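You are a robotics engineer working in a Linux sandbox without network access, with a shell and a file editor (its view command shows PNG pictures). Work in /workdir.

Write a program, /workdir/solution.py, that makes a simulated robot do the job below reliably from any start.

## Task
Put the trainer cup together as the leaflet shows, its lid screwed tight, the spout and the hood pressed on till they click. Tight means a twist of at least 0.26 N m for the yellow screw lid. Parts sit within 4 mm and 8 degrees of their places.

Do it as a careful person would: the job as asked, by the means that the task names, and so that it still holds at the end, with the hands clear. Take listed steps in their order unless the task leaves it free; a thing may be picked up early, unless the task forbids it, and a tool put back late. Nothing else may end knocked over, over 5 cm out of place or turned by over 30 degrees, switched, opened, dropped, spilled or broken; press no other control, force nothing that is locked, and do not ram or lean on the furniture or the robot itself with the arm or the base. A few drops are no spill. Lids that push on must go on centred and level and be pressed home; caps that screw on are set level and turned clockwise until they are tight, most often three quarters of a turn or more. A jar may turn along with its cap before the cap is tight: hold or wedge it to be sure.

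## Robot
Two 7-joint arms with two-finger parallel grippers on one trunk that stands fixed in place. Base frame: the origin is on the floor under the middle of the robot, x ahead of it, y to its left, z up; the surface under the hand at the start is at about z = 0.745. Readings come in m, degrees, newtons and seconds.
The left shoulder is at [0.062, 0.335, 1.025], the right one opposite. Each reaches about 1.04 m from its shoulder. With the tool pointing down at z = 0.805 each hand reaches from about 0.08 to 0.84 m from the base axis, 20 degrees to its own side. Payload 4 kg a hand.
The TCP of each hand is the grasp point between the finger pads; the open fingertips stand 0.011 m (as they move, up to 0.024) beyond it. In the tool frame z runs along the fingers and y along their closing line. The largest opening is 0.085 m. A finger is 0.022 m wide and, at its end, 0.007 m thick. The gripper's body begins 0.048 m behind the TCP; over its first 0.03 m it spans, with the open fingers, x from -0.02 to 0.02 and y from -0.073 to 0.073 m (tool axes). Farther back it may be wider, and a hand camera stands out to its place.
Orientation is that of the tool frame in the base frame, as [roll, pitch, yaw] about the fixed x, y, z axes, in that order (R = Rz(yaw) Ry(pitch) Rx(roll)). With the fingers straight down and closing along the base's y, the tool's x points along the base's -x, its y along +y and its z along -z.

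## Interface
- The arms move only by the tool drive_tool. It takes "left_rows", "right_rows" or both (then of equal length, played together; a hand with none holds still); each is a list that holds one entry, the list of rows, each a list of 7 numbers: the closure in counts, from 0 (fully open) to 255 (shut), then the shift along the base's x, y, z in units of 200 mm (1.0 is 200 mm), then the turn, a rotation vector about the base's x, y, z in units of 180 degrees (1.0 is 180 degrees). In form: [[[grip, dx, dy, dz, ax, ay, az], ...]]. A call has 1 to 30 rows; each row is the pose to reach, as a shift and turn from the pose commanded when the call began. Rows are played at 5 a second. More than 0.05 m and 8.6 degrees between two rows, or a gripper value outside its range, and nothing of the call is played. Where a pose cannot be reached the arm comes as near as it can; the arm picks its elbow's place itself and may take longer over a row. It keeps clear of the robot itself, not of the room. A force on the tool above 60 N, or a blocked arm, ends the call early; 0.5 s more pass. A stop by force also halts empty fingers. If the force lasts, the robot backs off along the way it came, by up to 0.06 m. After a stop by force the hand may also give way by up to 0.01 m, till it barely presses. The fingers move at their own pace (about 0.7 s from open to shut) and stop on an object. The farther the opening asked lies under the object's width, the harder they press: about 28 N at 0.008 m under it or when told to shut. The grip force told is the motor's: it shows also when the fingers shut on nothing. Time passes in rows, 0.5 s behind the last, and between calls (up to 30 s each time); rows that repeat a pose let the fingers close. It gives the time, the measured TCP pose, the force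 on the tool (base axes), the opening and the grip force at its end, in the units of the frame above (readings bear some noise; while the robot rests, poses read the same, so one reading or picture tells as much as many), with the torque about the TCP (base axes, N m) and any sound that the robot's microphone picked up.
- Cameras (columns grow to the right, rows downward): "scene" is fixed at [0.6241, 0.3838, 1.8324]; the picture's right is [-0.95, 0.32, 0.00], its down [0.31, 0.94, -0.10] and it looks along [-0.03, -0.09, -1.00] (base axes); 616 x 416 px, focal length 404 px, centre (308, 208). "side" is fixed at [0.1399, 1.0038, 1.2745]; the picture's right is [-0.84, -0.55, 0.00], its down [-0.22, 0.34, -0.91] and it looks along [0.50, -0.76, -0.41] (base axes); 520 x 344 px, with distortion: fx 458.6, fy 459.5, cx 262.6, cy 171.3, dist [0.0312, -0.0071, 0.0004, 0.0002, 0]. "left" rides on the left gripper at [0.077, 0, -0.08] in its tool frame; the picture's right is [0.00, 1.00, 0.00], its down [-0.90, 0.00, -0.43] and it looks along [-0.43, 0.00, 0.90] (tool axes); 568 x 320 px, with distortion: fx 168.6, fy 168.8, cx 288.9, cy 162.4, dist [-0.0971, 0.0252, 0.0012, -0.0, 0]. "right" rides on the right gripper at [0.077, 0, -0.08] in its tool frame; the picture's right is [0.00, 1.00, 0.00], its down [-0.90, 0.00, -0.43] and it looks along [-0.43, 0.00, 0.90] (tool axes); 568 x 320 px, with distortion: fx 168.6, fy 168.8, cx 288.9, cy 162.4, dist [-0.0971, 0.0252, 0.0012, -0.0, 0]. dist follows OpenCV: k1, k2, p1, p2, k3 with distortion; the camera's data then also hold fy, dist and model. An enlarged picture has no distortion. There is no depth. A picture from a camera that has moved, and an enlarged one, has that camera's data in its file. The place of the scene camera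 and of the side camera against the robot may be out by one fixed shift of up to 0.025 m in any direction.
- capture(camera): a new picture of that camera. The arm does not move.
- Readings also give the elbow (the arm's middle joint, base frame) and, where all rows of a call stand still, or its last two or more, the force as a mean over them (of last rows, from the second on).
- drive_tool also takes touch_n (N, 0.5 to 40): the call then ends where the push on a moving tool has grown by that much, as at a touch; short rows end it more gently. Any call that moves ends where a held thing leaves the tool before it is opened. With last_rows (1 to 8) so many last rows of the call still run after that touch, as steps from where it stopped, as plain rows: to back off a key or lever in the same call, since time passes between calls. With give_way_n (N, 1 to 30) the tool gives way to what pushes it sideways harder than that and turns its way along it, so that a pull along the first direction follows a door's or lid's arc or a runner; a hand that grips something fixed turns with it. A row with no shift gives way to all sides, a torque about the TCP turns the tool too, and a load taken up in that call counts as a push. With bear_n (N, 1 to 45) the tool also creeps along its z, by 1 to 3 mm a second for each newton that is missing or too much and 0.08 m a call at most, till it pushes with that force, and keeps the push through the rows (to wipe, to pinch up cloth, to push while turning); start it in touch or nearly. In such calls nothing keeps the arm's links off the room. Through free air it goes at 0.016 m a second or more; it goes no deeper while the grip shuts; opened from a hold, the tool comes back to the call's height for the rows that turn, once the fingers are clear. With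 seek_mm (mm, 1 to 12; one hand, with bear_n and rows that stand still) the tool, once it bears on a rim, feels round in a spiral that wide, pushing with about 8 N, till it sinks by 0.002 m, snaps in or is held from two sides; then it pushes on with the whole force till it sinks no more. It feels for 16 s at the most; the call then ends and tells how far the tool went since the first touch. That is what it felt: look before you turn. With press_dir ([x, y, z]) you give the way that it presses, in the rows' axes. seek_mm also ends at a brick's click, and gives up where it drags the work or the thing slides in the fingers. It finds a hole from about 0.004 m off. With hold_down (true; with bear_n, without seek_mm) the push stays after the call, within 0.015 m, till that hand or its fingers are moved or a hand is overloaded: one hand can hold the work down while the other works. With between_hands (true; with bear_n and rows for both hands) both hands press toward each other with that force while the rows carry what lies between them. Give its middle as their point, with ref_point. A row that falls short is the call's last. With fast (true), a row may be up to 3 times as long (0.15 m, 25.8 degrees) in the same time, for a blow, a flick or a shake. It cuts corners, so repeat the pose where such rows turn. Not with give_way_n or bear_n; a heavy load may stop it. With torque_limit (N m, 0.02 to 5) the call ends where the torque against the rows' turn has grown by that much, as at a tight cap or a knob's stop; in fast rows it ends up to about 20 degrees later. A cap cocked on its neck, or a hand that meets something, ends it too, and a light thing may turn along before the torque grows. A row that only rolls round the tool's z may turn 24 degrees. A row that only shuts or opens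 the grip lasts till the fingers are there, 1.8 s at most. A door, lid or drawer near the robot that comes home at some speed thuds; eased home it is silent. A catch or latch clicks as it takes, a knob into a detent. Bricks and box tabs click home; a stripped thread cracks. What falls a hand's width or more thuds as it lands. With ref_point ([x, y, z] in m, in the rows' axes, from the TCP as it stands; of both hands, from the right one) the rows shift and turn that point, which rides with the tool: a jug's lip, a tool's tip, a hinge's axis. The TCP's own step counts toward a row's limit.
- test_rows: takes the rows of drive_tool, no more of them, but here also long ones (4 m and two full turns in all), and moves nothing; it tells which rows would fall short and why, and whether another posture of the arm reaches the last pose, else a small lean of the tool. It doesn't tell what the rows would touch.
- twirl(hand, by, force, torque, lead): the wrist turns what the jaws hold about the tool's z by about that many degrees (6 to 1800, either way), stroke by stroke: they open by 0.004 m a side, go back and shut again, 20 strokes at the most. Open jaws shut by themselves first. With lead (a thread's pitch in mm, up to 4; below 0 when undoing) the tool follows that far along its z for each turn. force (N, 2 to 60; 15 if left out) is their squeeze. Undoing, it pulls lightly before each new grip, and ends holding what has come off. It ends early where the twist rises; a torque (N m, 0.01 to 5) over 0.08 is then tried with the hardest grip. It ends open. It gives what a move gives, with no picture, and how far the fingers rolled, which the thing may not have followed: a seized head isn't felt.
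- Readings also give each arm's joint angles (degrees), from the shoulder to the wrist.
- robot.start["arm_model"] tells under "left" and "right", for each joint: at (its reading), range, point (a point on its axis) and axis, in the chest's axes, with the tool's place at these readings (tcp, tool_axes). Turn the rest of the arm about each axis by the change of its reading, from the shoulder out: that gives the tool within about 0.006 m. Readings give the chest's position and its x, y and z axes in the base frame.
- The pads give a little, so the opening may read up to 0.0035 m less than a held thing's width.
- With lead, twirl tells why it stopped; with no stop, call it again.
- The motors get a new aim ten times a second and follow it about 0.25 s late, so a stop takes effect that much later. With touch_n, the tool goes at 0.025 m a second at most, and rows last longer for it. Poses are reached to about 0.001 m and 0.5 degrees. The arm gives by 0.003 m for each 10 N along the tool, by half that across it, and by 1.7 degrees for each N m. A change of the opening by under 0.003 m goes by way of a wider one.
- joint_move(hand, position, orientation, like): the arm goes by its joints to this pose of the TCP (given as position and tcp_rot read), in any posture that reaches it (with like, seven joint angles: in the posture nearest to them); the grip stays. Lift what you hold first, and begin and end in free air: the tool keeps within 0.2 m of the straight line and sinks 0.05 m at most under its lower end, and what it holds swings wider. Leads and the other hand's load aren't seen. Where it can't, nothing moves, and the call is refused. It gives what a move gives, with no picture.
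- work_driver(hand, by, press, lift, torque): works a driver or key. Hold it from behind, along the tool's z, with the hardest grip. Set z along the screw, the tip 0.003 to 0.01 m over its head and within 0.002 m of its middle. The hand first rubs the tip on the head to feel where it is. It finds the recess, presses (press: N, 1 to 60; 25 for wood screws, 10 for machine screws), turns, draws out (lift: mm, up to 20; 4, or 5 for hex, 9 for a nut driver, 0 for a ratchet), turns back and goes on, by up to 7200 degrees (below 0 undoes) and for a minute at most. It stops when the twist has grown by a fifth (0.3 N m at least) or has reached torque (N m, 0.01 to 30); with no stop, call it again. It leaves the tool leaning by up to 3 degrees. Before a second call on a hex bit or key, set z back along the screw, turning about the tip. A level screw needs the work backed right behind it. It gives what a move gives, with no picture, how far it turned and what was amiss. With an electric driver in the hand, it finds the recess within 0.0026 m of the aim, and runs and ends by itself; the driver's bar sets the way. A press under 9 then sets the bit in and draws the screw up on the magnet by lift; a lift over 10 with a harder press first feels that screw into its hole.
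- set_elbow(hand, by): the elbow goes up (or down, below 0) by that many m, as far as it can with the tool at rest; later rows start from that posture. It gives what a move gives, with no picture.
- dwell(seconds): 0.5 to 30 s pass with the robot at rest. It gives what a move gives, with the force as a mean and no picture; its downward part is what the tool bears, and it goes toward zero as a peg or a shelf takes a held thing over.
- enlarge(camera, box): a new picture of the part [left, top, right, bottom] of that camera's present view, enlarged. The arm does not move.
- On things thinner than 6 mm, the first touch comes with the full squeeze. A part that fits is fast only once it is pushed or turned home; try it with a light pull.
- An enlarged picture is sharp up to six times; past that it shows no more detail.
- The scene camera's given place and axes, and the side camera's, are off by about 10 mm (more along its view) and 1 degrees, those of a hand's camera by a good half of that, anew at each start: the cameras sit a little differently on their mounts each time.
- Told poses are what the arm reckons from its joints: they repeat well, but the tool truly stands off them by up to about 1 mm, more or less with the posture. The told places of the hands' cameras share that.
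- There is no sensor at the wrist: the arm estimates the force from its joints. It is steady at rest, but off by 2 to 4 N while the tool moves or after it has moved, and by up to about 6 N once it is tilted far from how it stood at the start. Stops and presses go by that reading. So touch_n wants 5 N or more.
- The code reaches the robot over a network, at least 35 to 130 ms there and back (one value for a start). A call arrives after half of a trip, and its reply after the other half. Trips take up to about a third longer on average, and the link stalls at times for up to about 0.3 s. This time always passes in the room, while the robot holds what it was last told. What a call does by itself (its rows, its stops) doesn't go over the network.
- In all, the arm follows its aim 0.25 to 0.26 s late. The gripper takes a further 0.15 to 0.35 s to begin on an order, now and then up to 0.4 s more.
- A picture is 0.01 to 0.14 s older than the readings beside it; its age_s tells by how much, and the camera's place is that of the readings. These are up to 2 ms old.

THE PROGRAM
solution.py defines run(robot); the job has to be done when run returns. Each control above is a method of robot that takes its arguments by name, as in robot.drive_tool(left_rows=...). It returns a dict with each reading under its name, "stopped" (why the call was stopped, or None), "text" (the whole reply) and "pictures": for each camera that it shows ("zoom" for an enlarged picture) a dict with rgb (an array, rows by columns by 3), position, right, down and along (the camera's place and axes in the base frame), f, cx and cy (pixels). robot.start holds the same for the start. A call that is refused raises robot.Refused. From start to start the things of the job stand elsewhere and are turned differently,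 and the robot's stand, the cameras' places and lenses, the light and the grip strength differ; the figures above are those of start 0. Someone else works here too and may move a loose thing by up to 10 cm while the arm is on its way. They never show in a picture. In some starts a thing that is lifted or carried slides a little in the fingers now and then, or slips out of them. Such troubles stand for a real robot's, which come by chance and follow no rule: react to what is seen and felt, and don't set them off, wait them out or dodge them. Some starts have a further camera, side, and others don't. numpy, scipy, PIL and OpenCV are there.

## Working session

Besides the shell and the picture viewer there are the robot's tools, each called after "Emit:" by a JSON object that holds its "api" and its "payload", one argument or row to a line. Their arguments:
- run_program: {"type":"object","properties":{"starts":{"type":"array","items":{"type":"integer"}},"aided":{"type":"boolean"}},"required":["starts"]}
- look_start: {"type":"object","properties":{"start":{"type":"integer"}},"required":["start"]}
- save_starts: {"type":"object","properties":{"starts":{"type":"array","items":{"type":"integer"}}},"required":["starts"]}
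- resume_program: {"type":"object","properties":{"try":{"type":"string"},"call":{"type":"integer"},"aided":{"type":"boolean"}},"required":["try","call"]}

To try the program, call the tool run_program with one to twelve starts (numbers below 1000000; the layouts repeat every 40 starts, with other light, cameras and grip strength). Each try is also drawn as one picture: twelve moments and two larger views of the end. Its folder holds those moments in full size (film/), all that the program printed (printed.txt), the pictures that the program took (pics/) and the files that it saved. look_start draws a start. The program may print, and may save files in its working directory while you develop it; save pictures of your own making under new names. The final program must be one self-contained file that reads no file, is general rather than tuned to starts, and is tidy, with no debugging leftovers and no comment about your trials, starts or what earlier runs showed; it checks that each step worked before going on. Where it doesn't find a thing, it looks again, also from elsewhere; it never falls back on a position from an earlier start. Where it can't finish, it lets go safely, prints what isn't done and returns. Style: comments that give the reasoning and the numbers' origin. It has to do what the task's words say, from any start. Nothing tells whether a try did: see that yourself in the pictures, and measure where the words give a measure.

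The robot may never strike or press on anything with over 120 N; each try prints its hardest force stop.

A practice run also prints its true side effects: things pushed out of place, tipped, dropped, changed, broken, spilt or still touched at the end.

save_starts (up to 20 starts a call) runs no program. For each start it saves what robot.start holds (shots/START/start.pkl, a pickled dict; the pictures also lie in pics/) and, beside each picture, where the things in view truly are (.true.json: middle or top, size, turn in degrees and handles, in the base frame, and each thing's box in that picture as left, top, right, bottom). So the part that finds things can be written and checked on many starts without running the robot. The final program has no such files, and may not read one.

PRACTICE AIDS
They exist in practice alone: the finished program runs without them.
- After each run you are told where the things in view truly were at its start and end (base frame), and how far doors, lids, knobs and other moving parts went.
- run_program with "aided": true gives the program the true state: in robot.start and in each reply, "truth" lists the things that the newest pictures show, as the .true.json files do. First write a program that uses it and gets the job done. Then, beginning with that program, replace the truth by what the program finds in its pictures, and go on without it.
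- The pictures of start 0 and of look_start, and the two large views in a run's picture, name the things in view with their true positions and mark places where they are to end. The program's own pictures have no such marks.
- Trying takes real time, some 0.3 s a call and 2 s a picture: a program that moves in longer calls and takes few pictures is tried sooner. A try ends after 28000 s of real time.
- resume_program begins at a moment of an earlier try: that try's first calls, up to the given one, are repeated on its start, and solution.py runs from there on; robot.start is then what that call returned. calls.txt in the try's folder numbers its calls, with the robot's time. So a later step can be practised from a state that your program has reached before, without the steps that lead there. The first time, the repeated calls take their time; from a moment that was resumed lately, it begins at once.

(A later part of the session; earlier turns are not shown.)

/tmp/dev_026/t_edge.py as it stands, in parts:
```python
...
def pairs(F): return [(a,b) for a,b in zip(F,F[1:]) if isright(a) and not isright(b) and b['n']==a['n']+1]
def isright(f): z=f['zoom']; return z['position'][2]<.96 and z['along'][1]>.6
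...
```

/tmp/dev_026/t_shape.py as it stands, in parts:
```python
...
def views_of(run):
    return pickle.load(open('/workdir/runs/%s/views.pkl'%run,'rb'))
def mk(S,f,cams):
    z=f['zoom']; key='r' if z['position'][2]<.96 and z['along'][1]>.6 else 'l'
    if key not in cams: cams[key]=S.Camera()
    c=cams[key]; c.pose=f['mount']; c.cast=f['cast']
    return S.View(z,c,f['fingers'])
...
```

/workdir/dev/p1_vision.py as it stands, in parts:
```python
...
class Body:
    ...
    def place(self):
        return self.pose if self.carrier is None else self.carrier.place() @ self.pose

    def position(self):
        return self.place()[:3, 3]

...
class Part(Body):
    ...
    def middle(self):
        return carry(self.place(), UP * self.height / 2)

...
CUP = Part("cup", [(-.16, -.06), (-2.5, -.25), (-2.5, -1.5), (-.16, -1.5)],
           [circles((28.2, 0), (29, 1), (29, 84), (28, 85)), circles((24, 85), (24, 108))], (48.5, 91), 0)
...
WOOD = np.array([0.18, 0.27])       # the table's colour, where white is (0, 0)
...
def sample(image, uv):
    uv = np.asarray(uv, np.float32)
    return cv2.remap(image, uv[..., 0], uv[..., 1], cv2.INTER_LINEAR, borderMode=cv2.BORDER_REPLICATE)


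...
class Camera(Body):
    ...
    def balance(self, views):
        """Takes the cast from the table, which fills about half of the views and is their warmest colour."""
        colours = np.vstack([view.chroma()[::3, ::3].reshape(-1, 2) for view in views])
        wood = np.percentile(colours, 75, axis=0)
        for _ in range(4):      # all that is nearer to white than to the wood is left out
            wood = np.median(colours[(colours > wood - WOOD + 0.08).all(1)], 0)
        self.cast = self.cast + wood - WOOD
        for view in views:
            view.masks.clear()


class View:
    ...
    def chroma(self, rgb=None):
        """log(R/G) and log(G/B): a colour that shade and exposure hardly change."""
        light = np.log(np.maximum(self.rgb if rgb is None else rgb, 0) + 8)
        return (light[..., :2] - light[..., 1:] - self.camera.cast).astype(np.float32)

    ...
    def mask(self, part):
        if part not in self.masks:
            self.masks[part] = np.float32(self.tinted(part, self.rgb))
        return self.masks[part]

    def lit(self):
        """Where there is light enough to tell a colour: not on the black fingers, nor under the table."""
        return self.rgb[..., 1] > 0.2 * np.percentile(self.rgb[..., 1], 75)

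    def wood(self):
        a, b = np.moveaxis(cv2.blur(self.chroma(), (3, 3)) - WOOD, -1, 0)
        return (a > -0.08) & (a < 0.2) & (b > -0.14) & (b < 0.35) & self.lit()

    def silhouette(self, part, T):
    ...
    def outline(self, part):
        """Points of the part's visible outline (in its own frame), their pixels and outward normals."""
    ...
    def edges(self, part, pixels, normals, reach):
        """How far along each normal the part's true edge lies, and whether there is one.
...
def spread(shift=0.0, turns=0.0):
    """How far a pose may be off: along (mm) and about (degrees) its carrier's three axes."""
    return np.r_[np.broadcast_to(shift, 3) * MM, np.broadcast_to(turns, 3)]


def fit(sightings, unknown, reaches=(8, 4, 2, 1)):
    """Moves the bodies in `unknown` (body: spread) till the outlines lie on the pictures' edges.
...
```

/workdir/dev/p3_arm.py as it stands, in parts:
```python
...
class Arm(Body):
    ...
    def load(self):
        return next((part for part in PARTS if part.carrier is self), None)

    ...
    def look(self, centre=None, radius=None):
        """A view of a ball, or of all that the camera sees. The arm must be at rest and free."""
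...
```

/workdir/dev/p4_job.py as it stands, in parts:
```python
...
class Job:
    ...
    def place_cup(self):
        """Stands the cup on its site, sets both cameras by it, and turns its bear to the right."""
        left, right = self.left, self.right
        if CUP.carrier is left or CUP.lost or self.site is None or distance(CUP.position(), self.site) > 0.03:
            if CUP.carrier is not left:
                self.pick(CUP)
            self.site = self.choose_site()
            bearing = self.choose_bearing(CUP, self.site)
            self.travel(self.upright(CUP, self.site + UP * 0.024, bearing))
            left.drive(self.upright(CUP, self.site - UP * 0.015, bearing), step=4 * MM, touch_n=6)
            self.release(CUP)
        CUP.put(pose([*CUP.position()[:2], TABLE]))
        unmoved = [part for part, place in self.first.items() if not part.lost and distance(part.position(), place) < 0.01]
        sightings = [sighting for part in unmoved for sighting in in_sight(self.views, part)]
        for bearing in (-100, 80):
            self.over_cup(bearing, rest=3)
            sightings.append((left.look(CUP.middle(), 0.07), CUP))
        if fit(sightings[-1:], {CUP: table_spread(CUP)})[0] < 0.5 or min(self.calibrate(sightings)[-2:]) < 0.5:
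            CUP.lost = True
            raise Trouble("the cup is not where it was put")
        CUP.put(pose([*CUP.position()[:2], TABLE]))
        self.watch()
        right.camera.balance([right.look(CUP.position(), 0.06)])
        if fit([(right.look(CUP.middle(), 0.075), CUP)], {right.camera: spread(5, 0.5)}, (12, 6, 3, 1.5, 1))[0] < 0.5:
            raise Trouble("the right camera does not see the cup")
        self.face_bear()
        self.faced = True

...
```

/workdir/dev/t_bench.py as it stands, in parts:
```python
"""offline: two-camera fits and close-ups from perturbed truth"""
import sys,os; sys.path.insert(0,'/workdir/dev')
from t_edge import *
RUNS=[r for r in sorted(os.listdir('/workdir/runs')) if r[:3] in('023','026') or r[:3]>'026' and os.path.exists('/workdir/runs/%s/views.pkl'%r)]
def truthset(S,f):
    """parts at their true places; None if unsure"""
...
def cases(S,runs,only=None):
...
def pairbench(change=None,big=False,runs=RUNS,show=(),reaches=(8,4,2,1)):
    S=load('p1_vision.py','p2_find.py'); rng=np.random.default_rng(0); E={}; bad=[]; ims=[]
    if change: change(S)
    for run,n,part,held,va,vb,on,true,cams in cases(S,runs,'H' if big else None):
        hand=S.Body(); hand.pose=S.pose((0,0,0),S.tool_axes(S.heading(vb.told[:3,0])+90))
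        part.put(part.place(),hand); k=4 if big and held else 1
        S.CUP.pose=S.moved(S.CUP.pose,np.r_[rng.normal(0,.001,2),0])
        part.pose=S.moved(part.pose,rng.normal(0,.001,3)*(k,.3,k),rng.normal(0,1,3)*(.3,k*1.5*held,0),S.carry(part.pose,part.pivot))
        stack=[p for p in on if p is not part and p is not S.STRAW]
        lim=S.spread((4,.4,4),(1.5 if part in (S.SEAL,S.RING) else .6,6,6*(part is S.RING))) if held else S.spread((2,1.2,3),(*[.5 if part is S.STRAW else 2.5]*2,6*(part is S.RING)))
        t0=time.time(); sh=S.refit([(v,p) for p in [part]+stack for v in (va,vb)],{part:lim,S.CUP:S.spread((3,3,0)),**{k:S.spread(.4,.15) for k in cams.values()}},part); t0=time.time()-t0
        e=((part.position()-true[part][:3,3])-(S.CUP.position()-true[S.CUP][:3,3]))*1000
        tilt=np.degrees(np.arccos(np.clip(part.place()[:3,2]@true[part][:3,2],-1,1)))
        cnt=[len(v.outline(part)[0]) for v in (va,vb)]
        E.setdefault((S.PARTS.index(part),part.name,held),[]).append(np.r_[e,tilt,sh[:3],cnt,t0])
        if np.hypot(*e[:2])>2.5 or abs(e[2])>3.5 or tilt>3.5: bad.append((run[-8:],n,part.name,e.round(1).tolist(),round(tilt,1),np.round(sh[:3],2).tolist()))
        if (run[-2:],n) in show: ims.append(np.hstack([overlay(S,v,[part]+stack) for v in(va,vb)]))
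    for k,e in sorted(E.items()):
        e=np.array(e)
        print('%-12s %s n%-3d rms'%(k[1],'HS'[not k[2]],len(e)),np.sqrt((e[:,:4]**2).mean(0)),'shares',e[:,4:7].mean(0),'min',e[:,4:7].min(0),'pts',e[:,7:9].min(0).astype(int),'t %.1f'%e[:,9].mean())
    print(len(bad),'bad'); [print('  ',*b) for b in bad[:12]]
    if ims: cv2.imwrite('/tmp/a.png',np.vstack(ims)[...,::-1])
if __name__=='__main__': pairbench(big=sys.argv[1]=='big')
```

```bash
cd /workdir && cat > /tmp/s128.py <<'E'
import sys; sys.path.insert(0,'/workdir/dev')
from t_bench import *
S=load('p1_vision.py','p2_find.py'); F=views_of('041_start128'); cams={}
for a,b in pairs(F):
    if b['n']==425:
        truthset(S,b); va=mk(S,a,cams)
        print('cast',a['cast'],b['cast'])
        p,uv,n=va.outline(S.SEAL); o,seen=va.edges(S.SEAL,uv,n,4)
        ch=va.chroma()
        for q,nn,oo,s in list(zip(uv,n,o,seen))[::2]:
            pr=[tuple(np.round(S.sample(ch,(q+nn*k)[None,None])[0,0],2)) for k in (-12,-8,-4,4)]
            print(q.round(),round(oo,1),s,np.array(pr).ravel().round(2).tolist(),[int(S.sample(va.mask(S.SEAL),(q+nn*k)[None,None])[0,0]) for k in (-12,-8,-4,4)])
        im=np.hstack([va.rgb,np.dstack([va.mask(S.SEAL)*255]*3)]).astype('u1')
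        cv2.imwrite('/tmp/a.png',im[...,::-1])
E
python3 /tmp/s128.py
```

```text
cast [0.21 0.51] [0.12 0.1 ]
[360.  87.] 0.2 True [0.550000011920929, -0.6299999952316284, 0.5600000023841858, -0.6399999856948853, 0.5799999833106995, -0.5899999737739563, 0.07000000029802322, -0.18000000715255737] [0, 0, 0, 0]
[359.  95.] 0.1 True [0.6600000262260437, -0.6000000238418579, 0.75, -0.5199999809265137, 0.7900000214576721, -0.4699999988079071, 0.07000000029802322, -0.17000000178813934] [0, 0, 1, 0]
[359. 103.] -0.1 True [0.8399999737739563, -0.5299999713897705, 0.7900000214576721, -0.47999998927116394, 0.7799999713897705, -0.4699999988079071, 0.07999999821186066, -0.12999999523162842] [1, 1, 1, 0]
[204. 102.] -3.0 False [0.49000000953674316, -0.6000000238418579, 0.49000000953674316, -0.6200000047683716, 0.47999998927116394, -0.6100000143051147, 0.07000000029802322, -0.18000000715255737] [0, 0, 0, 0]
[203.  93.] -3.0 False [0.47999998927116394, -0.6100000143051147, 0.44999998807907104, -0.6100000143051147, 0.4399999976158142, -0.6000000238418579, 0.07999999821186066, -0.14000000059604645] [0, 0, 0, 0]
[203.  85.] -3.0 False [0.4699999988079071, -0.6100000143051147, 0.47999998927116394, -0.6000000238418579, 0.4399999976158142, -0.6000000238418579, 0.07000000029802322, -0.17000000178813934] [0, 0, 0, 0]
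[208.  79.] -3.0 False [0.4699999988079071, -0.6200000047683716, 0.4699999988079071, -0.6100000143051147, 0.44999998807907104, -0.6000000238418579, 0.07999999821186066, -0.17000000178813934] [0, 0, 0, 0]
[215.  75.] -3.0 False [0.47999998927116394, -0.6100000143051147, 0.44999998807907104, -0.6000000238418579, 0.46000000834465027, -0.5899999737739563, 0.10999999940395355, -0.17000000178813934] [0, 0, 0, 0]
[223.  72.] -4.2 False [0.49000000953674316, -0.6200000047683716, 0.47999998927116394, -0.6100000143051147, 0.4399999976158142, -0.5899999737739563, 0.10000000149011612, -0.23000000417232513] [0, 0, 0, 0]
[230.  70.] -3.0 False [0.47999998927116394, -0.6000000238418579, 0.46000000834465027, -0.5899999737739563, 0.46000000834465027, -0.6000000238418579, 0.10999999940395355, -0.2199999988079071] [0, 0, 0, 0]
[238.  68.] 1.4 True [0.9200000166893005, -0.6299999952316284, 0.46000000834465027, -0.6100000143051147, 0.4699999988079071, -0.6000000238418579, 0.14000000059604645, -0.20000000298023224] [0, 0, 0, 0]
[246.  67.] 1.3 True [1.4600000381469727, -0.7699999809265137, 0.6399999856948853, -0.6299999952316284, 0.46000000834465027, -0.6000000238418579, 0.10000000149011612, -0.2199999988079071] [1, 0, 0, 0]
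[254.  66.] 1.9 True [1.440000057220459, -0.7099999785423279, 1.090000033378601, -0.6600000262260437, 0.47999998927116394, -0.6000000238418579, 0.10000000149011612, -0.20999999344348907] [1, 0, 0, 0]
[306.  65.] -5.0 False [1.4500000476837158, -0.8999999761581421, 1.2200000286102295, -0.8299999833106995, 0.5400000214576721, -0.6200000047683716, 0.10000000149011612, -0.20999999344348907] [0, 0, 0, 0]
[314.  66.] -5.0 False [1.4299999475479126, -1.0, 0.8199999928474426, -0.7200000286102295, 0.5299999713897705, -0.6200000047683716, 0.12999999523162842, -0.1599999964237213] [0, 0, 0, 0]
[322.  67.] -5.0 False [1.090000033378601, -0.8299999833106995, 0.5199999809265137, -0.6200000047683716, 0.5400000214576721, -0.6100000143051147, 0.10000000149011612, -0.18000000715255737] [0, 0, 0, 0]
[330.  69.] -5.0 False [0.5699999928474426, -0.6200000047683716, 0.5400000214576721, -0.6200000047683716, 0.5400000214576721, -0.6200000047683716, 0.10000000149011612, -0.1899999976158142] [0, 0, 0, 0]
[338.  71.] -3.0 False [0.5799999833106995, -0.6299999952316284, 0.5400000214576721, -0.6200000047683716, 0.5400000214576721, -0.6100000143051147, 0.10000000149011612, -0.1899999976158142] [0, 0, 0, 0]
[346.  74.] -2.5 False [0.5299999713897705, -0.6100000143051147, 0.550000011920929, -0.6100000143051147, 0.5299999713897705, -0.6100000143051147, 0.09000000357627869, -0.20999999344348907] [0, 0, 0, 0]
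[353.  77.] -3.0 False [0.5299999713897705, -0.6100000143051147, 0.5400000214576721, -0.6399999856948853, 0.5299999713897705, -0.6200000047683716, 0.10000000149011612, -0.12999999523162842] [0, 0, 0, 0]
[359.  83.] -3.0 False [0.550000011920929, -0.6200000047683716, 0.550000011920929, -0.6399999856948853, 0.5400000214576721, -0.6200000047683716, 0.07000000029802322, -0.1899999976158142] [0, 0, 0, 0]
```

View /tmp/a.png

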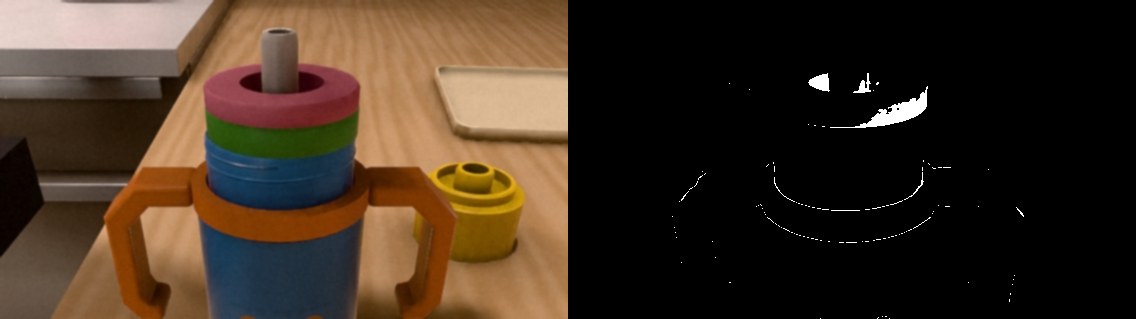

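```bash
cd /workdir && cat > /tmp/s128.py <<'E'
import sys; sys.path.insert(0,'/workdir/dev')
from t_bench import *
S=load('p1_vision.py','p2_find.py'); F=views_of('041_start128'); cams={}
R=[f for f in F if isright(f)]
print([(f['n'],f['cast'].round(2).tolist()) for f in R[:6]])
f=R[0]; v=mk(S,f,cams); c=v.chroma()[::3,::3].reshape(-1,2)
w=np.percentile(c,75,axis=0); print(w)
for _ in range(6):
    k=(c>w-S.WOOD+.08).all(1); w=np.median(c[k],0); print(w.round(2),k.mean().round(2))
cv2.imwrite('/tmp/a.png',np.hstack([v.rgb.astype('u1'),np.clip(np.dstack([v.chroma()[...,1]*200+50]*3),0,255).astype('u1')])[...,::-1])
E
sed -i 's/^import sys;/import numpy as np; import sys;/; s/^S=load/np.set_printoptions(precision=2); S=load/' /tmp/s128.py; python3 /tmp/s128.py; cat dev/t_wood.py | head -40
```

```text
[(101, [0.0, 0.0]), (102, [0.21, 0.51]), (103, [0.21, 0.51]), (109, [0.21, 0.51]), (114, [0.21, 0.51]), (119, [0.21, 0.51])]
[0.36 0.6 ]
[0.36 0.62] 0.48
[0.36 0.64] 0.45
[0.37 0.68] 0.41
[0.39 0.78] 0.34
[0.41 0.89] 0.26
[0.42 0.96] 0.19
import sys; sys.path.insert(0,'/workdir/dev')
from t_shape import *
import os
def survey_of(S,run):
    F=views_of(run); cams={}
    if len(F)<10: return None
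    views=[mk(S,f,cams) for f in F[:8]]
    cams['l'].cast=F[8]['cast']; cams['l'].pose=F[8]['mount']
    return views,F[7]['truth'],F
def runs():
    seen=set()
    for f in sorted(glob.glob('/workdir/runs/0*/views.pkl')):
        run=f.split('/')[-2]; n=run.split('start')[1]
        if int(run[:3])>=23 and n not in seen and int(run[:3]) not in (24,25,28,29,30,32,33,36): seen.add(n); yield run
if __name__=='__main__':
  S=load('p1_vision.py','p2_find.py','p3_arm.py','p4_job.py'); D={}
  for run in runs():
    r=survey_of(S,run)
    if not r: continue
    views,tr,F=r; out=run[4:]+' cast%s'%views[0].camera.cast
    if 'cream tray' not in tr or 'white tray' not in tr: print(run,'no truth'); continue
    tx=min(tr['cream tray']['centre'][0],tr['white tray']['centre'][0])
    D[run]={}
    for name,grid in [('strip',S.level_grid((tx-.33,.0),(tx-.2,.35),.004,.745))]+[(n,S.level_grid(np.array(tr[n]['centre'][:2])-.06,np.array(tr[n]['centre'][:2])+.06,.004,.749)) for n in ('cream tray','white tray')]:
        c=[]
        for v in views:
            uv=v.project(grid); ok=v.shows(uv); ch=S.sample(cv2.blur(v.chroma(),(3,3)),uv); rgb=S.sample(v.rgb,uv)
            ok&=rgb.max(-1)>50
            c.append(np.c_[ch[ok],rgb[ok]])
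        c=np.vstack(c); D[run][name]=c
        out+=' | %s %s'%(name[:5],np.percentile(c[:,:2],[5,50] if name=='strip' else [50],axis=0).ravel())
    print(out)
  pickle.dump(D,open('/tmp/wood.pkl','wb'))
```

View /tmp/a.png

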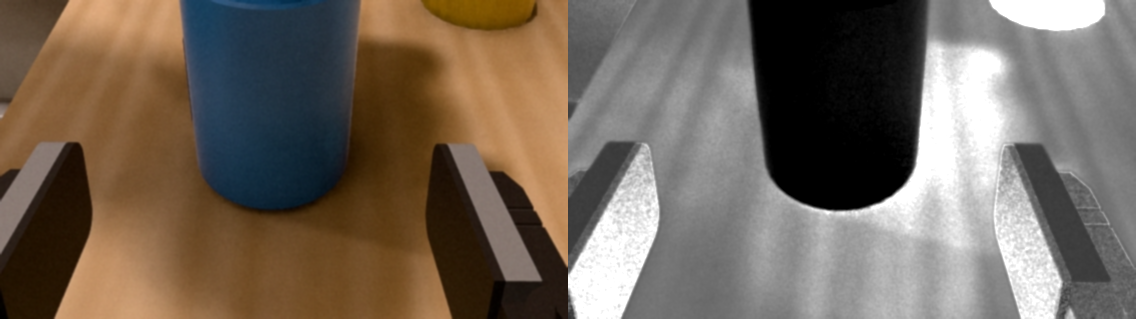

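```bash
cd /workdir && cat > dev/t_cast.py <<'E'
"""offline: right camera's colour balance against the parts' colours in its later views"""
import sys; sys.path.insert(0,'/workdir/dev')
from t_bench import *
np.set_printoptions(precision=2,suppress=True,linewidth=200)
def collect():
    S=load('p1_vision.py','p2_find.py'); D={}
    for run in RUNS:
        if int(run[:3]) in (24,25,28,29,30,32,33,36): continue
        F=views_of(run); R=[f for f in F if isright(f)]
        if len(R)<12: continue
        col={}
        for _,n,part,held,va,vb,on,true,cams in cases(S,[run]):
            if held: continue
            sil=cv2.erode(np.uint8(va.silhouette(part,part.place())),np.ones((9,9)))>0
            ys=np.argwhere(sil)[:,0]
            if not len(ys) or part is S.STRAW: continue
            sil[int(np.percentile(ys,40 if part is not S.BASKET else 15)):]=False
            c=va.chroma()+va.camera.cast
            col.setdefault(part.name,np.median(c[sil],0))
        D[run]=dict(R=R[:3],col=col,cup=R[0]['parts']['cup'],left=F[8]['cast'],S=F[:8])
    pickle.dump(D,open('/tmp/cast.pkl','wb'))
if __name__=='__main__':
    collect(); D=pickle.load(open('/tmp/cast.pkl','rb'))
    for run,d in D.items(): print(run,d['R'][2]['cast'],d['left'],{k[:4]:np.round(v,2).tolist() for k,v in d['col'].items() if k[:4] in('seal','hood','spou')})
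E
time python3 dev/t_cast.py | sed -e 's/\(\.[0-9][0-9]\)[0-9]*/\1/g' | cut -c1-170
```

```text
023_start84 [-0.01  0.03] [0.01 0.08] {'seal': [0.51, -0.11], 'spou': [-1.46, 0.08], 'hood': [0.27, -0.4]}
023_start86 [-0.03 -0.08] [-0.01 -0.07] {'seal': [0.47, -0.21]}
026_start81 [0.   0.02] [0.02 0.04] {'seal': [0.56, -0.12], 'spou': [-1.41, 0.07]}
026_start82 [-0.02 -0.01] [-0.   -0.02] {'seal': [0.49, -0.14], 'spou': [-1.4, 0.05], 'hood': [0.23, -0.39]}
026_start83 [-0.   -0.02] [ 0.04 -0.  ] {'seal': [0.51, -0.13], 'spou': [-1.31, 0.06]}
026_start85 [0.05 0.02] [0.06 0.04] {'seal': [0.61, -0.17], 'spou': [-1.6, 0.04], 'hood': [0.34, -0.49]}
026_start87 [ 0.01 -0.  ] [0.03 0.01] {'seal': [0.5, -0.12], 'spou': [-1.27, 0.05], 'hood': [0.26, -0.37]}
026_start88 [-0.01 -0.  ] [0.03 0.04] {'seal': [0.53, -0.13], 'spou': [-1.56, 0.07], 'hood': [0.27, -0.42]}
026_start89 [-0.03 -0.02] [ 0.   -0.01] {'seal': [0.46, -0.14], 'spou': [-1.26, 0.03], 'hood': [0.21, -0.39]}
026_start90 [0. 0.] [0.01 0.01] {'seal': [0.47, -0.09], 'spou': [-1.26, 0.09], 'hood': [0.26, -0.34]}
027_start100 [ 0.02 -0.  ] [0.06 0.02] {'seal': [0.51, -0.13], 'spou': [-1.32, 0.04], 'hood': [0.24, -0.39]}
027_start101 [ 0.06 -0.04] [0.07 0.03] {'seal': [0.59, -0.1], 'spou': [-1.24, 0.08], 'hood': [0.32, -0.36]}
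027_start102 [ 0.04 -0.03] [0.04 0.03] {'seal': [0.61, -0.12], 'spou': [-1.53, 0.09], 'hood': [0.35, -0.41]}
027_start91 [ 0. -0.] [0.03 0.02] {'seal': [0.51, -0.12], 'spou': [-1.41, 0.09], 'hood': [0.26, -0.38]}
027_start92 [ 0.02 -0.11] [0.01 0.02] {'seal': [0.6, -0.1], 'spou': [-1.48, 0.1], 'hood': [0.35, -0.4]}
027_start93 [-0.08 -0.01] [0.03 0.01] {'seal': [0.43, -0.18], 'spou': [-1.56, 0.02]}
027_start94 [ 0.01 -0.04] [-0.01 -0.06] {'seal': [0.53, -0.2], 'spou': [-1.55, 0.02], 'hood': [0.27, -0.45]}
027_start95 [0.   0.01] [0.01 0.01] {'seal': [0.53, -0.14], 'spou': [-1.42, 0.06], 'hood': [0.25, -0.4]}
027_start96 [-0.05 -0.04] [0.07 0.02] {'seal': [0.49, -0.21], 'spou': [-1.55, -0.01], 'hood': [0.23, -0.48]}
027_start97 [ 0.03 -0.07] [0.09 0.05] {'seal': [0.6, -0.08], 'spou': [-1.32, 0.11], 'hood': [0.33, -0.35]}
027_start98 [ 0.01 -0.05] [ 0.   -0.05] {'seal': [0.51, -0.17], 'spou': [-1.32, 0.03], 'hood': [0.26, -0.41]}
027_start99 [ 0.01 -0.02] [ 0.02 -0.01] {'seal': [0.54, -0.17], 'spou': [-1.47, 0.05], 'hood': [0.29, -0.43]}
031_start103 [ 0.01 -0.1 ] [0.03 0.04] {'seal': [0.56, -0.07], 'spou': [-1.16, 0.1], 'hood': [0.29, -0.33]}
031_start104 [ 0.01 -0.06] [ 0.01 -0.06] {'seal': [0.51, -0.18], 'spou': [-1.19, 0.01], 'hood': [0.25, -0.41]}
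031_start105 [0.   0.01] [0.05 0.03] {'seal': [0.49, -0.13], 'spou': [-1.46, 0.05], 'hood': [0.25, -0.4]}
031_start106 [ 0.01 -0.04] [-0.03 -0.06] {'seal': [0.52, -0.17], 'spou': [-1.38, 0.03], 'hood': [0.27, -0.42]}
031_start107 [-0.03  0.02] [0.02 0.04] {'seal': [0.48, -0.12], 'spou': [-1.53, 0.07], 'hood': [0.23, -0.41]}
031_start108 [ 0.02 -0.02] [-0.   -0.03] {}
031_start109 [ 0.01 -0.01] [-0.    0.01] {'seal': [0.57, -0.12], 'spou': [-1.57, 0.09], 'hood': [0.32, -0.42]}
031_start110 [ 0.05 -0.03] [ 0.05 -0.  ] {'seal': [0.61, -0.15], 'spou': [-1.53, 0.06], 'hood': [0.32, -0.44]}
031_start112 [ 0.01 -0.11] [0.01 0.04] {'seal': [0.6, -0.03], 'spou': [-1.2, 0.14]}
031_start113 [ 0.02 -0.  ] [-0.01  0.03] {'seal': [0.58, -0.11], 'spou': [-1.58, 0.09], 'hood': [0.31, -0.41]}
031_start93 [-0.08 -0.01] [0.03 0.01] {'seal': [0.43, -0.18], 'spou': [-1.62, 0.02], 'hood': [0.17, -0.44]}
034_start114 [0.02 0.02] [0.02 0.01] {'seal': [0.51, -0.12], 'spou': [-1.32, 0.06], 'hood': [0.26, -0.38]}
035_start115 [0.09 0.1 ] [0.07 0.03] {'seal': [0.64, -0.09]}
035_start116 [0.03 0.04] [0.01 0.01] {'seal': [0.53, -0.12]}
035_start117 [0.03 0.02] [-0.04 -0.03] {'seal': [0.52, -0.17], 'spou': [-1.43, 0.03]}
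035_start118 [ 0.05 -0.04] [-0.01 -0.07] {'seal': [0.53, -0.17], 'spou': [-1.29, 0.03], 'hood': [0.29, -0.41]}
035_start119 [0.09 0.06] [0.04 0.03] {}
035_start120 [0.03 0.03] [0.02 0.02] {}
038_start121 [0.02 0.01] [-0.12 -0.06] {'seal': [0.54, -0.16], 'spou': [-1.5, 0.05], 'hood': [0.28, -0.42]}
040_start122 [0.03 0.01] [ 0.02 -0.02] {'seal': [0.51, -0.13], 'spou': [-1.35, 0.06], 'hood': [0.26, -0.38]}
040_start124 [0.16 0.1 ] [0.06 0.05] {}
040_start125 [-0.03 -0.  ] [ 0.01 -0.01] {'seal': [0.49, -0.17]}
040_start126 [ 0.01 -0.07] [ 0.01 -0.05] {}
040_start127 [-0. -0.] [0.05 0.05] {'seal': [0.51, -0.14], 'spou': [-1.4, 0.06], 'hood': [0.26, -0.4]}
041_start128 [0.21 0.51] [0.12 0.1 ] {'seal': [0.7, -0.1]}
041_start130 [0.08 0.07] [0.03 0.02] {'seal': [0.58, -0.09], 'spou': [-1.37, 0.09], 'hood': [0.35, -0.37]}
041_start131 [-0.01  0.03] [0.01 0.02] {}
041_start134 [0.04 0.1 ] [0.01 0.04] {'seal': [0.59, -0.09], 'spou': [-1.58, 0.1], 'hood': [0.36, -0.42]}
041_start135 [0.06 0.1 ] [0.02 0.05] {'seal': [0.57, -0.1], 'spou': [-1.5, 0.09], 'hood': [0.29, -0.39]}
real	0m27.639s
user	0m9.377s
sys	0m3.996s
```

```bash
cd /workdir && cat > /tmp/c2.py <<'E'
import sys; sys.path.insert(0,'/workdir/dev')
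from t_cast import *
S=load('p1_vision.py','p2_find.py'); D=pickle.load(open('/tmp/cast.pkl','rb')); WOOD=S.WOOD
def raw(fs):
    vs=[mk(S,dict(f,cast=np.zeros(2)),{}) for f in fs]
    return np.vstack([v.chroma()[::3,::3].reshape(-1,2) for v in vs]),np.concatenate([v.rgb[::3,::3,1].ravel()/np.percentile(v.rgb[...,1],75) for v in vs])
def A(c,g):
    w=np.percentile(c,75,axis=0)
    for _ in range(4): w=np.median(c[(c>w-WOOD+.08).all(1)],0)
    return w-WOOD
def B(c,g,q=50):
    w=np.percentile(c,75,axis=0)
    for _ in range(4):
        k=(c>w-WOOD+.08).all(1); k&=g>np.percentile(g[k],q); w=np.median(c[k],0)
    return w-WOOD
def C(c,g,q=.75):
    c=c[g>q]; w=np.percentile(c,75,axis=0)
    for _ in range(4): w=np.median(c[(c>w-WOOD+.08).all(1)],0)
    return w-WOOD
def E(c,g,q=.75):
    c=c[g>q]; w=np.percentile(c,75,axis=0)
    for _ in range(4): w=np.median(c[(abs(c-w)<WOOD-.08).all(1)],0)
    return w-WOOD
R={}
for run,d in D.items():
    if 'seal ring' not in d['col']: continue
    ref=(d['col']['seal ring']-(.52,-.135))/(1.3,1); new=run>'034'
    for vn,fs in (('0',d['R'][:1]),('1',d['R'][1:2]),('01',d['R'][:2])):
        c,g=raw(fs)
        for n,f in (('A',A),('B',B),('B75',lambda c,g:B(c,g,75)),('C',C),('C.9',lambda c,g:C(c,g,.9)),('E',E),('E.9',lambda c,g:E(c,g,.9))):
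            R.setdefault((vn if new else 'old'+vn,n),[]).append(f(c,g)-ref)
    c,g=raw(d['S']); a=A(c,g)
    for n,f in (('B',B),('C',C),('E',E),('E.9',lambda c,g:E(c,g,.9))): R.setdefault(('left-A',n),[]).append(f(c,g)-a)
for k,e in sorted(R.items()): e=np.array(e); print(k,len(e),'mean',e.mean(0),'sd',e.std(0),'min',e.min(0),'max',e.max(0))
E
python3 /tmp/c2.py
```

```text
('0', 'A') 13 mean [0.02 0.06] sd [0.02 0.12] min [-0.01 -0.01] max [0.07 0.47]
('0', 'B') 13 mean [0.   0.01] sd [0.02 0.03] min [-0.02 -0.02] max [0.04 0.09]
('0', 'B75') 13 mean [-0.  0.] sd [0.02 0.02] min [-0.03 -0.03] max [0.03 0.05]
('0', 'C') 13 mean [0.   0.02] sd [0.02 0.03] min [-0.02 -0.02] max [0.04 0.09]
('0', 'C.9') 13 mean [0.   0.01] sd [0.02 0.02] min [-0.03 -0.02] max [0.03 0.07]
('0', 'E') 13 mean [0.   0.02] sd [0.02 0.03] min [-0.02 -0.02] max [0.04 0.09]
('0', 'E.9') 13 mean [0.   0.01] sd [0.02 0.02] min [-0.03 -0.02] max [0.03 0.07]
('01', 'A') 13 mean [0.01 0.04] sd [0.02 0.03] min [-0.01 -0.01] max [0.04 0.13]
('01', 'B') 13 mean [0.   0.01] sd [0.02 0.02] min [-0.02 -0.01] max [0.04 0.07]
('01', 'B75') 13 mean [-0.  0.] sd [0.02 0.02] min [-0.04 -0.02] max [0.03 0.04]
('01', 'C') 13 mean [0.   0.02] sd [0.02 0.02] min [-0.02 -0.01] max [0.04 0.07]
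('01', 'C.9') 13 mean [0.   0.01] sd [0.02 0.02] min [-0.03 -0.01] max [0.04 0.06]
('01', 'E') 13 mean [0.   0.02] sd [0.02 0.02] min [-0.02 -0.01] max [0.04 0.07]
('01', 'E.9') 13 mean [0.   0.01] sd [0.02 0.02] min [-0.03 -0.01] max [0.04 0.06]
('1', 'A') 13 mean [0.01 0.03] sd [0.02 0.02] min [-0.01 -0.01] max [0.05 0.09]
('1', 'B') 13 mean [0.   0.02] sd [0.02 0.02] min [-0.03 -0.01] max [0.04 0.06]
('1', 'B75') 13 mean [-0.  0.] sd [0.02 0.02] min [-0.04 -0.02] max [0.04 0.04]
('1', 'C') 13 mean [0.01 0.02] sd [0.02 0.02] min [-0.03 -0.01] max [0.04 0.06]
('1', 'C.9') 13 mean [0.   0.02] sd [0.02 0.02] min [-0.03 -0.01] max [0.04 0.05]
('1', 'E') 13 mean [0.01 0.02] sd [0.02 0.02] min [-0.03 -0.01] max [0.04 0.05]
('1', 'E.9') 13 mean [0.   0.02] sd [0.02 0.02] min [-0.03 -0.01] max [0.04 0.05]
('left-A', 'B') 45 mean [-0.01 -0.03] sd [0.   0.01] min [-0.02 -0.04] max [-0.01 -0.01]
('left-A', 'C') 45 mean [-0.01 -0.02] sd [0.   0.01] min [-0.02 -0.04] max [-0.01 -0.01]
('left-A', 'E') 45 mean [-0.01 -0.02] sd [0.   0.01] min [-0.02 -0.04] max [-0.01 -0.01]
('left-A', 'E.9') 45 mean [-0.02 -0.04] sd [0.01 0.01] min [-0.03 -0.07] max [-0.01 -0.02]
('old0', 'A') 32 mean [-0.01 -0.03] sd [0.03 0.07] min [-0.07 -0.21] max [0.04 0.07]
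('old0', 'B') 32 mean [-0.    0.01] sd [0.02 0.02] min [-0.04 -0.03] max [0.05 0.06]
('old0', 'B75') 32 mean [-0.01 -0.  ] sd [0.02 0.02] min [-0.05 -0.04] max [0.04 0.05]
('old0', 'C') 32 mean [-0.    0.01] sd [0.02 0.02] min [-0.04 -0.03] max [0.05 0.06]
('old0', 'C.9') 32 mean [-0.    0.01] sd [0.02 0.02] min [-0.04 -0.03] max [0.05 0.06]
('old0', 'E') 32 mean [-0.    0.01] sd [0.02 0.02] min [-0.04 -0.03] max [0.05 0.06]
('old0', 'E.9') 32 mean [-0.  0.] sd [0.02 0.02] min [-0.04 -0.03] max [0.05 0.06]
('old01', 'A') 32 mean [0.01 0.02] sd [0.02 0.02] min [-0.03 -0.01] max [0.05 0.09]
('old01', 'B') 32 mean [0.   0.01] sd [0.02 0.02] min [-0.04 -0.02] max [0.05 0.06]
('old01', 'B75') 32 mean [-0.01 -0.  ] sd [0.02 0.02] min [-0.05 -0.03] max [0.04 0.05]
('old01', 'C') 32 mean [0.   0.01] sd [0.02 0.02] min [-0.04 -0.02] max [0.05 0.07]
('old01', 'C.9') 32 mean [0.   0.01] sd [0.02 0.02] min [-0.04 -0.02] max [0.05 0.06]
('old01', 'E') 32 mean [0.   0.01] sd [0.02 0.02] min [-0.04 -0.02] max [0.05 0.06]
('old01', 'E.9') 32 mean [0.   0.01] sd [0.02 0.02] min [-0.04 -0.02] max [0.05 0.06]
('old1', 'A') 32 mean [0.01 0.03] sd [0.02 0.02] min [-0.03 -0.01] max [0.05 0.09]
('old1', 'B') 32 mean [0.   0.02] sd [0.02 0.02] min [-0.04 -0.02] max [0.05 0.07]
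('old1', 'B75') 32 mean [-0. -0.] sd [0.02 0.02] min [-0.05 -0.04] max [0.04 0.05]
('old1', 'C') 32 mean [0.   0.02] sd [0.02 0.02] min [-0.04 -0.02] max [0.05 0.07]
('old1', 'C.9') 32 mean [0.   0.02] sd [0.02 0.02] min [-0.04 -0.02] max [0.05 0.06]
('old1', 'E') 32 mean [0.   0.02] sd [0.02 0.02] min [-0.04 -0.02] max [0.05 0.07]
('old1', 'E.9') 32 mean [0.   0.02] sd [0.02 0.02] min [-0.04 -0.02] max [0.05 0.06]
```

```bash
cd /workdir && cp -r dev dev_bak_2350 && python3 - <<'E'
import re
p='dev/p1_vision.py'; s=open(p).read()
s=s.replace('''        """Takes the cast from the table, which fills about half of the views and is their warmest colour."""
        colours = np.vstack([view.chroma()[::3, ::3].reshape(-1, 2) for view in views])
''','''        """Takes the cast from the table, which fills about half of the views and is their warmest colour.

        Shade is left out: it is lit by the table itself, and so is warmer still.
        """
        colours = np.vstack([view.chroma()[view.lit(0.8)][::9] for view in views])
''')
s=s.replace('''    def lit(self):
        """Where there is light enough to tell a colour: not on the black fingers, nor under the table."""
        return self.rgb[..., 1] > 0.2 * np.percentile(self.rgb[..., 1], 75)
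''','''    def lit(self, share=0.2):
        """Where there is that share of the full light. The black fingers have less than a fifth."""
        return self.rgb[..., 1] > share * np.percentile(self.rgb[..., 1], 75)
''')
s=s.replace("(a > -0.08) & (a < 0.2) & (b > -0.14) & (b < 0.35)","(a > -0.07) & (a < 0.21) & (b > -0.12) & (b < 0.37)")
open(p,'w').write(s)
p='dev/p4_job.py'; s=open(p).read()
s=s.replace('''        right.camera.balance([right.look(CUP.position(), 0.06)])
        if fit([(right.look(CUP.middle(), 0.075), CUP)], {right.camera: spread(5, 0.5)}, (12, 6, 3, 1.5, 1))[0] < 0.5:
''','''        view = right.look(CUP.middle(), 0.075)
        right.camera.balance([view])
        if fit([(view, CUP)], {right.camera: spread(5, 0.5)}, (12, 6, 3, 1.5, 1))[0] < 0.5:
''')
open(p,'w').write(s)
E
for r in 129 130 131 133 135; do echo "== $r"; grep -n -B4 -A6 REFUSED runs/041_start$r/trace.txt | sed -e 's/  */ /g' -e 's/\[ /[/g' -e 's/F \[[^]]*\]//' | cut -c1-190 | head -16; done
```

```text
== 129
96- 100.6 #52 < choose_spot [432. 360. 825.] b-120 t45
97- 100.6 #52 > swoop [432. 360. 849.] b-120 t45 [432. 360. 825.] b-120 t45
98- 104.0 #53 . drive l 3 [374.7 252.4 806.1] o58.0 g30  q [110 -60 125 141 17 5 86] 
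99- 105.8 #54 . drive l 6 [375. 251.7 1040. ] o58.0 g30  q [81 -37 76 125 -6 46 76] 
100: 105.8 #54 REFUSED joint_move it found no way there; nothing moved
101- 109.6 #55 . drive l 15 [432.1 359.4 1040. ] o58.0 g30  q [151 -13 113 120 59 76 55] 
102: 109.6 #55 REFUSED joint_move it found no way there; nothing moved
103- 109.6 #55 ! swoop Refused('it found no way there; nothing moved')
104- 109.6 #55 ! set_down Refused('it found no way there; nothing moved')
105- 109.6 #55 ! turn_over Refused('it found no way there; nothing moved')
106- 109.6 #55 ! stand_up Refused('it found no way there; nothing moved')
107- 109.6 #55 ! pick Refused('it found no way there; nothing moved')
108- 109.6 #55 ! place_cup Refused('it found no way there; nothing moved')
109- 109.6 #55 > recover
110- 109.6 #55 > withdraw
111- 111.0 #56 . drive l 3 [431.8 359.4 1060.3] o58.0 g30  q [147 -10 111 118 56 76 60] 
== 130
342- 322.8 #180 < choose_spot [382. 381. 781.] b-100 t75
343- 322.8 #180 > swoop [382. 381. 805.] b-100 t75 [382. 381. 781.] b-100 t75
344- 326.0 #181 . drive l 3 [320.6 288. 802.1] o38.6 g25  q [-17 28 -2 140 -52 26 -91] 
345- 327.9 #182 . drive l 6 [320.8 287.7 1040.2] o38.6 g25  q [-6 -4 9 116 -21 73 -134] 
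346: 327.9 #182 REFUSED joint_move it found no way there; nothing moved
347- 332.7 #183 . drive l 20 [371.3 329.1 981.6] o38.6 g25  q [19 -9 -10 142 56 36 -86] 
348- 340.2 #184 . drive l 18 [382.4 381.5 1039.2] o38.6 g25  q [-74 98 -117 90 24 95 63] 
349- 343.7 #185 . joint l 0 [381.7 381.2 1040.1] o38.6 g25  q [-75 60 -62 90 -16 93 115] 
350- 346.5 #186 . drive l 11 [382. 382.1 804.8] o38.6 g25  q [-70 83 -50 88 0 79 129] 
351- 348.7 #187 . drive l 8 {'touch_n': 6} [382.1 381.6 779.8] o38.6 g24  q [-70 85 -48 87 1 79 130] 
352- 350.2 #188 . drive l 2 [382.2 381.7 779.9] o51.5 g0  q [-70 85 -48 87 1 79 130] 
--
512- 571.7 #299 < choose_spot [412. 414. 830.] b-100 t75
513- 571.7 #299 > swoop [412. 414. 854.] b-100 t75 [412. 414. 830.] b-100 t75
514- 575.0 #300 . drive l 3 [385.8 346.5 794.3] o10.5 g26  q [-136 -36 -137 134 -19 11 148] 
515- 576.8 #301 . drive l 6 [386. 346.8 1039.8] o10.5 g26  q [-86 -12 -87 110 8 62 133] 
== 131
226- 238.9 #125 < choose_spot [339. 407. 778.] b-120 t60
227- 238.9 #125 > swoop [339. 407. 802.] b-120 t60 [339. 407. 778.] b-120 t60
228- 241.9 #126 . drive l 3 [392.7 345.9 801.7] o8.1 g45  q [-10 28 -2 127 -13 25 -77] 
229- 243.8 #127 . drive l 6 [391.5 346.2 1039.4] o8.1 g45  q [-6 4 3 104 -7 72 -86] 
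230: 243.8 #127 REFUSED joint_move it found no way there; nothing moved
231- 248.9 #128 . drive l 21 [356.3 388.1 989.2] o8.1 g45  q [64 -41 82 128 4 46 72] 
232- 251.5 #129 . drive l 10 [339.9 408. 1039.6] o8.1 g45  q [104 -69 90 87 10 106 99] 
233: 251.5 #129 REFUSED joint_move it found no way there; nothing moved
234- 251.5 #129 ! swoop Refused('it found no way there; nothing moved')
235- 251.5 #129 ! set_down Refused('it found no way there; nothing moved')
236- 251.5 #129 ! turn_over Refused('it found no way there; nothing moved')
237- 251.5 #129 ! stand_up Refused('it found no way there; nothing moved')
238- 251.5 #129 ! join Refused('it found no way there; nothing moved')
239- 251.5 #129 > recover
--
416- 440.1 #232 < choose_spot [386. 376. 784.] b-120 t45
== 133
233- 232.7 #131 < choose_spot [327. 390. 777.] b-100 t60
234- 232.7 #131 > swoop [327. 390. 801.] b-100 t60 [327. 390. 777.] b-100 t60
235- 235.6 #132 . drive l 3 [379.6 355.4 802. ] o8.3 g19  q [-12 27 -2 130 -14 23 -78] 
236- 237.3 #133 . drive l 6 [379.1 355.5 1040.7] o8.3 g20  q [-7 2 4 106 -7 72 -88] 
237: 237.3 #133 REFUSED joint_move it found no way there; nothing moved
238- 242.2 #134 . drive l 21 [340.6 381.3 1007. ] o8.3 g20  q [58 -50 70 131 13 46 54] 
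239- 244.3 #135 . drive l 8 [327.3 391. 1039.7] o8.3 g20  q [91 -74 78 101 13 90 81] 
240: 244.3 #135 REFUSED joint_move it found no way there; nothing moved
241- 244.3 #135 ! swoop Refused('it found no way there; nothing moved')
242- 244.3 #135 ! set_down Refused('it found no way there; nothing moved')
243- 244.3 #135 ! turn_over Refused('it found no way there; nothing moved')
244- 244.3 #135 ! stand_up Refused('it found no way there; nothing moved')
245- 244.3 #135 ! join Refused('it found no way there; nothing moved')
246- 244.3 #135 > recover
== 135
548- 575.8 #320 < choose_spot [382. 381. 781.] b-100 t75
549- 575.8 #320 > swoop [382. 381. 805.] b-100 t75 [382. 381. 781.] b-100 t75
550- 579.1 #321 . drive l 3 [309.1 352.2 802.5] o38.7 g36  q [117 -34 136 141 18 20 -145] 
551- 581.0 #322 . drive l 6 [309.1 351.7 1039.6] o38.7 g36  q [54 -17 64 116 -3 72 -141] 
552: 581.0 #322 REFUSED joint_move it found no way there; nothing moved
553- 585.9 #323 . drive l 20 [392.5 354.8 981.3] o38.7 g36  q [104 -32 57 144 74 65 -100] 
554- 590.1 #324 . drive l 16 [382.2 381.7 1039.4] o38.7 g36  q [109 -107 48 93 30 100 51] 
555: 590.1 #324 REFUSED joint_move it found no way there; nothing moved
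556- 590.1 #324 ! swoop Refused('it found no way there; nothing moved')
557- 590.1 #324 ! set_down Refused('it found no way there; nothing moved')
558- 590.1 #324 ! turn_over Refused('it found no way there; nothing moved')
559- 590.1 #324 ! stand_up Refused('it found no way there; nothing moved')
560- 590.1 #324 ! join Refused('it found no way there; nothing moved')
561- 590.1 #324 > recover
--
774- 864.8 #460 < choose_spot [385. 386. 830.] b-100 t75
```

```bash
cd /workdir && cat /tmp/ik.py | head -50; python3 - <<'E'
import pickle,glob,numpy as np
s=pickle.load(open(sorted(glob.glob('/workdir/shots/*/start.pkl'))[0],'rb'))
m=s['arm_model']['left']
for k,v in m.items(): print(k,np.round(v,3).tolist())
E
grep -h "joint_move" runs/041_start131/calls.txt | sed -n '5,9p' | cut -c1-300
```

```text
import sys; sys.path.insert(0,'/workdir/dev')
from t_find import *
S=load('p1_vision.py','p2_find.py','p3_arm.py','p4_job.py')
class R: start=pickle.load(open('/workdir/shots/1/start.pkl','rb'))
J=S.Job(R); L=J.left; print(L.shoulder)
for T,sw in ((S.READY[0],0),(S.pose((0.43,0.377,0.99),S.tool_axes(-123,53)),45),(S.pose((0.43,0.377,0.99),S.tool_axes(-123,53)),75),(S.pose((0.494,0.345,0.778),S.tool_axes(-100,60)),50),(S.pose((0.332,0.194,1.0),S.tool_axes(30,49)),0),(S.pose((0.27,0.246,1.04),S.tool_axes(0,0)),0),(S.pose((0.7,0.2,.8),S.tool_axes(0,50)),0)):
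    print(L.posture(T,sw).round(),L.strain(T,sw),L.swivel_for(T))
at [19.1, 9.56, 43.0, 83.25, -6.49, 89.66, -156.41]
range [[-175.0, 175.0], [-126.0, 126.0], [-175.0, 175.0], [2.0, 145.0], [-175.0, 175.0], [-117.0, 117.0], [-175.0, 175.0]]
point [[0.06, 0.33, -0.128], [0.062, 0.335, 0.0], [0.097, 0.33, 0.208], [0.132, 0.312, 0.414], [0.326, 0.39, 0.412], [0.423, 0.432, 0.412], [0.424, 0.432, 0.244]]
axis [[0.0, 0.0, -1.0], [0.327, 0.945, 0.0], [0.157, -0.054, 0.986], [-0.396, 0.911, 0.113], [0.917, 0.399, -0.005], [-0.399, 0.917, 0.0], [0.001, 0.001, -1.0]]
61 120.8 s joint_move
94 179.8 s joint_move
96 190.3 s joint_move
117 223.1 s joint_move
120 230.2 s joint_moveTraceback (most recent call last):
  File "<stdin>", line 4, in <module>
    return _wrapfunc(a, 'round', decimals=decimals, out=out)
    return _wrapit(obj, method, *args, **kwds)
    result = getattr(arr, method)(*args, **kwds)
numpy._core._exceptions._UFuncOutputCastingError: Cannot cast ufunc 'multiply' output from dtype('float64') to dtype('bool') with casting rule 'same_kind'
```

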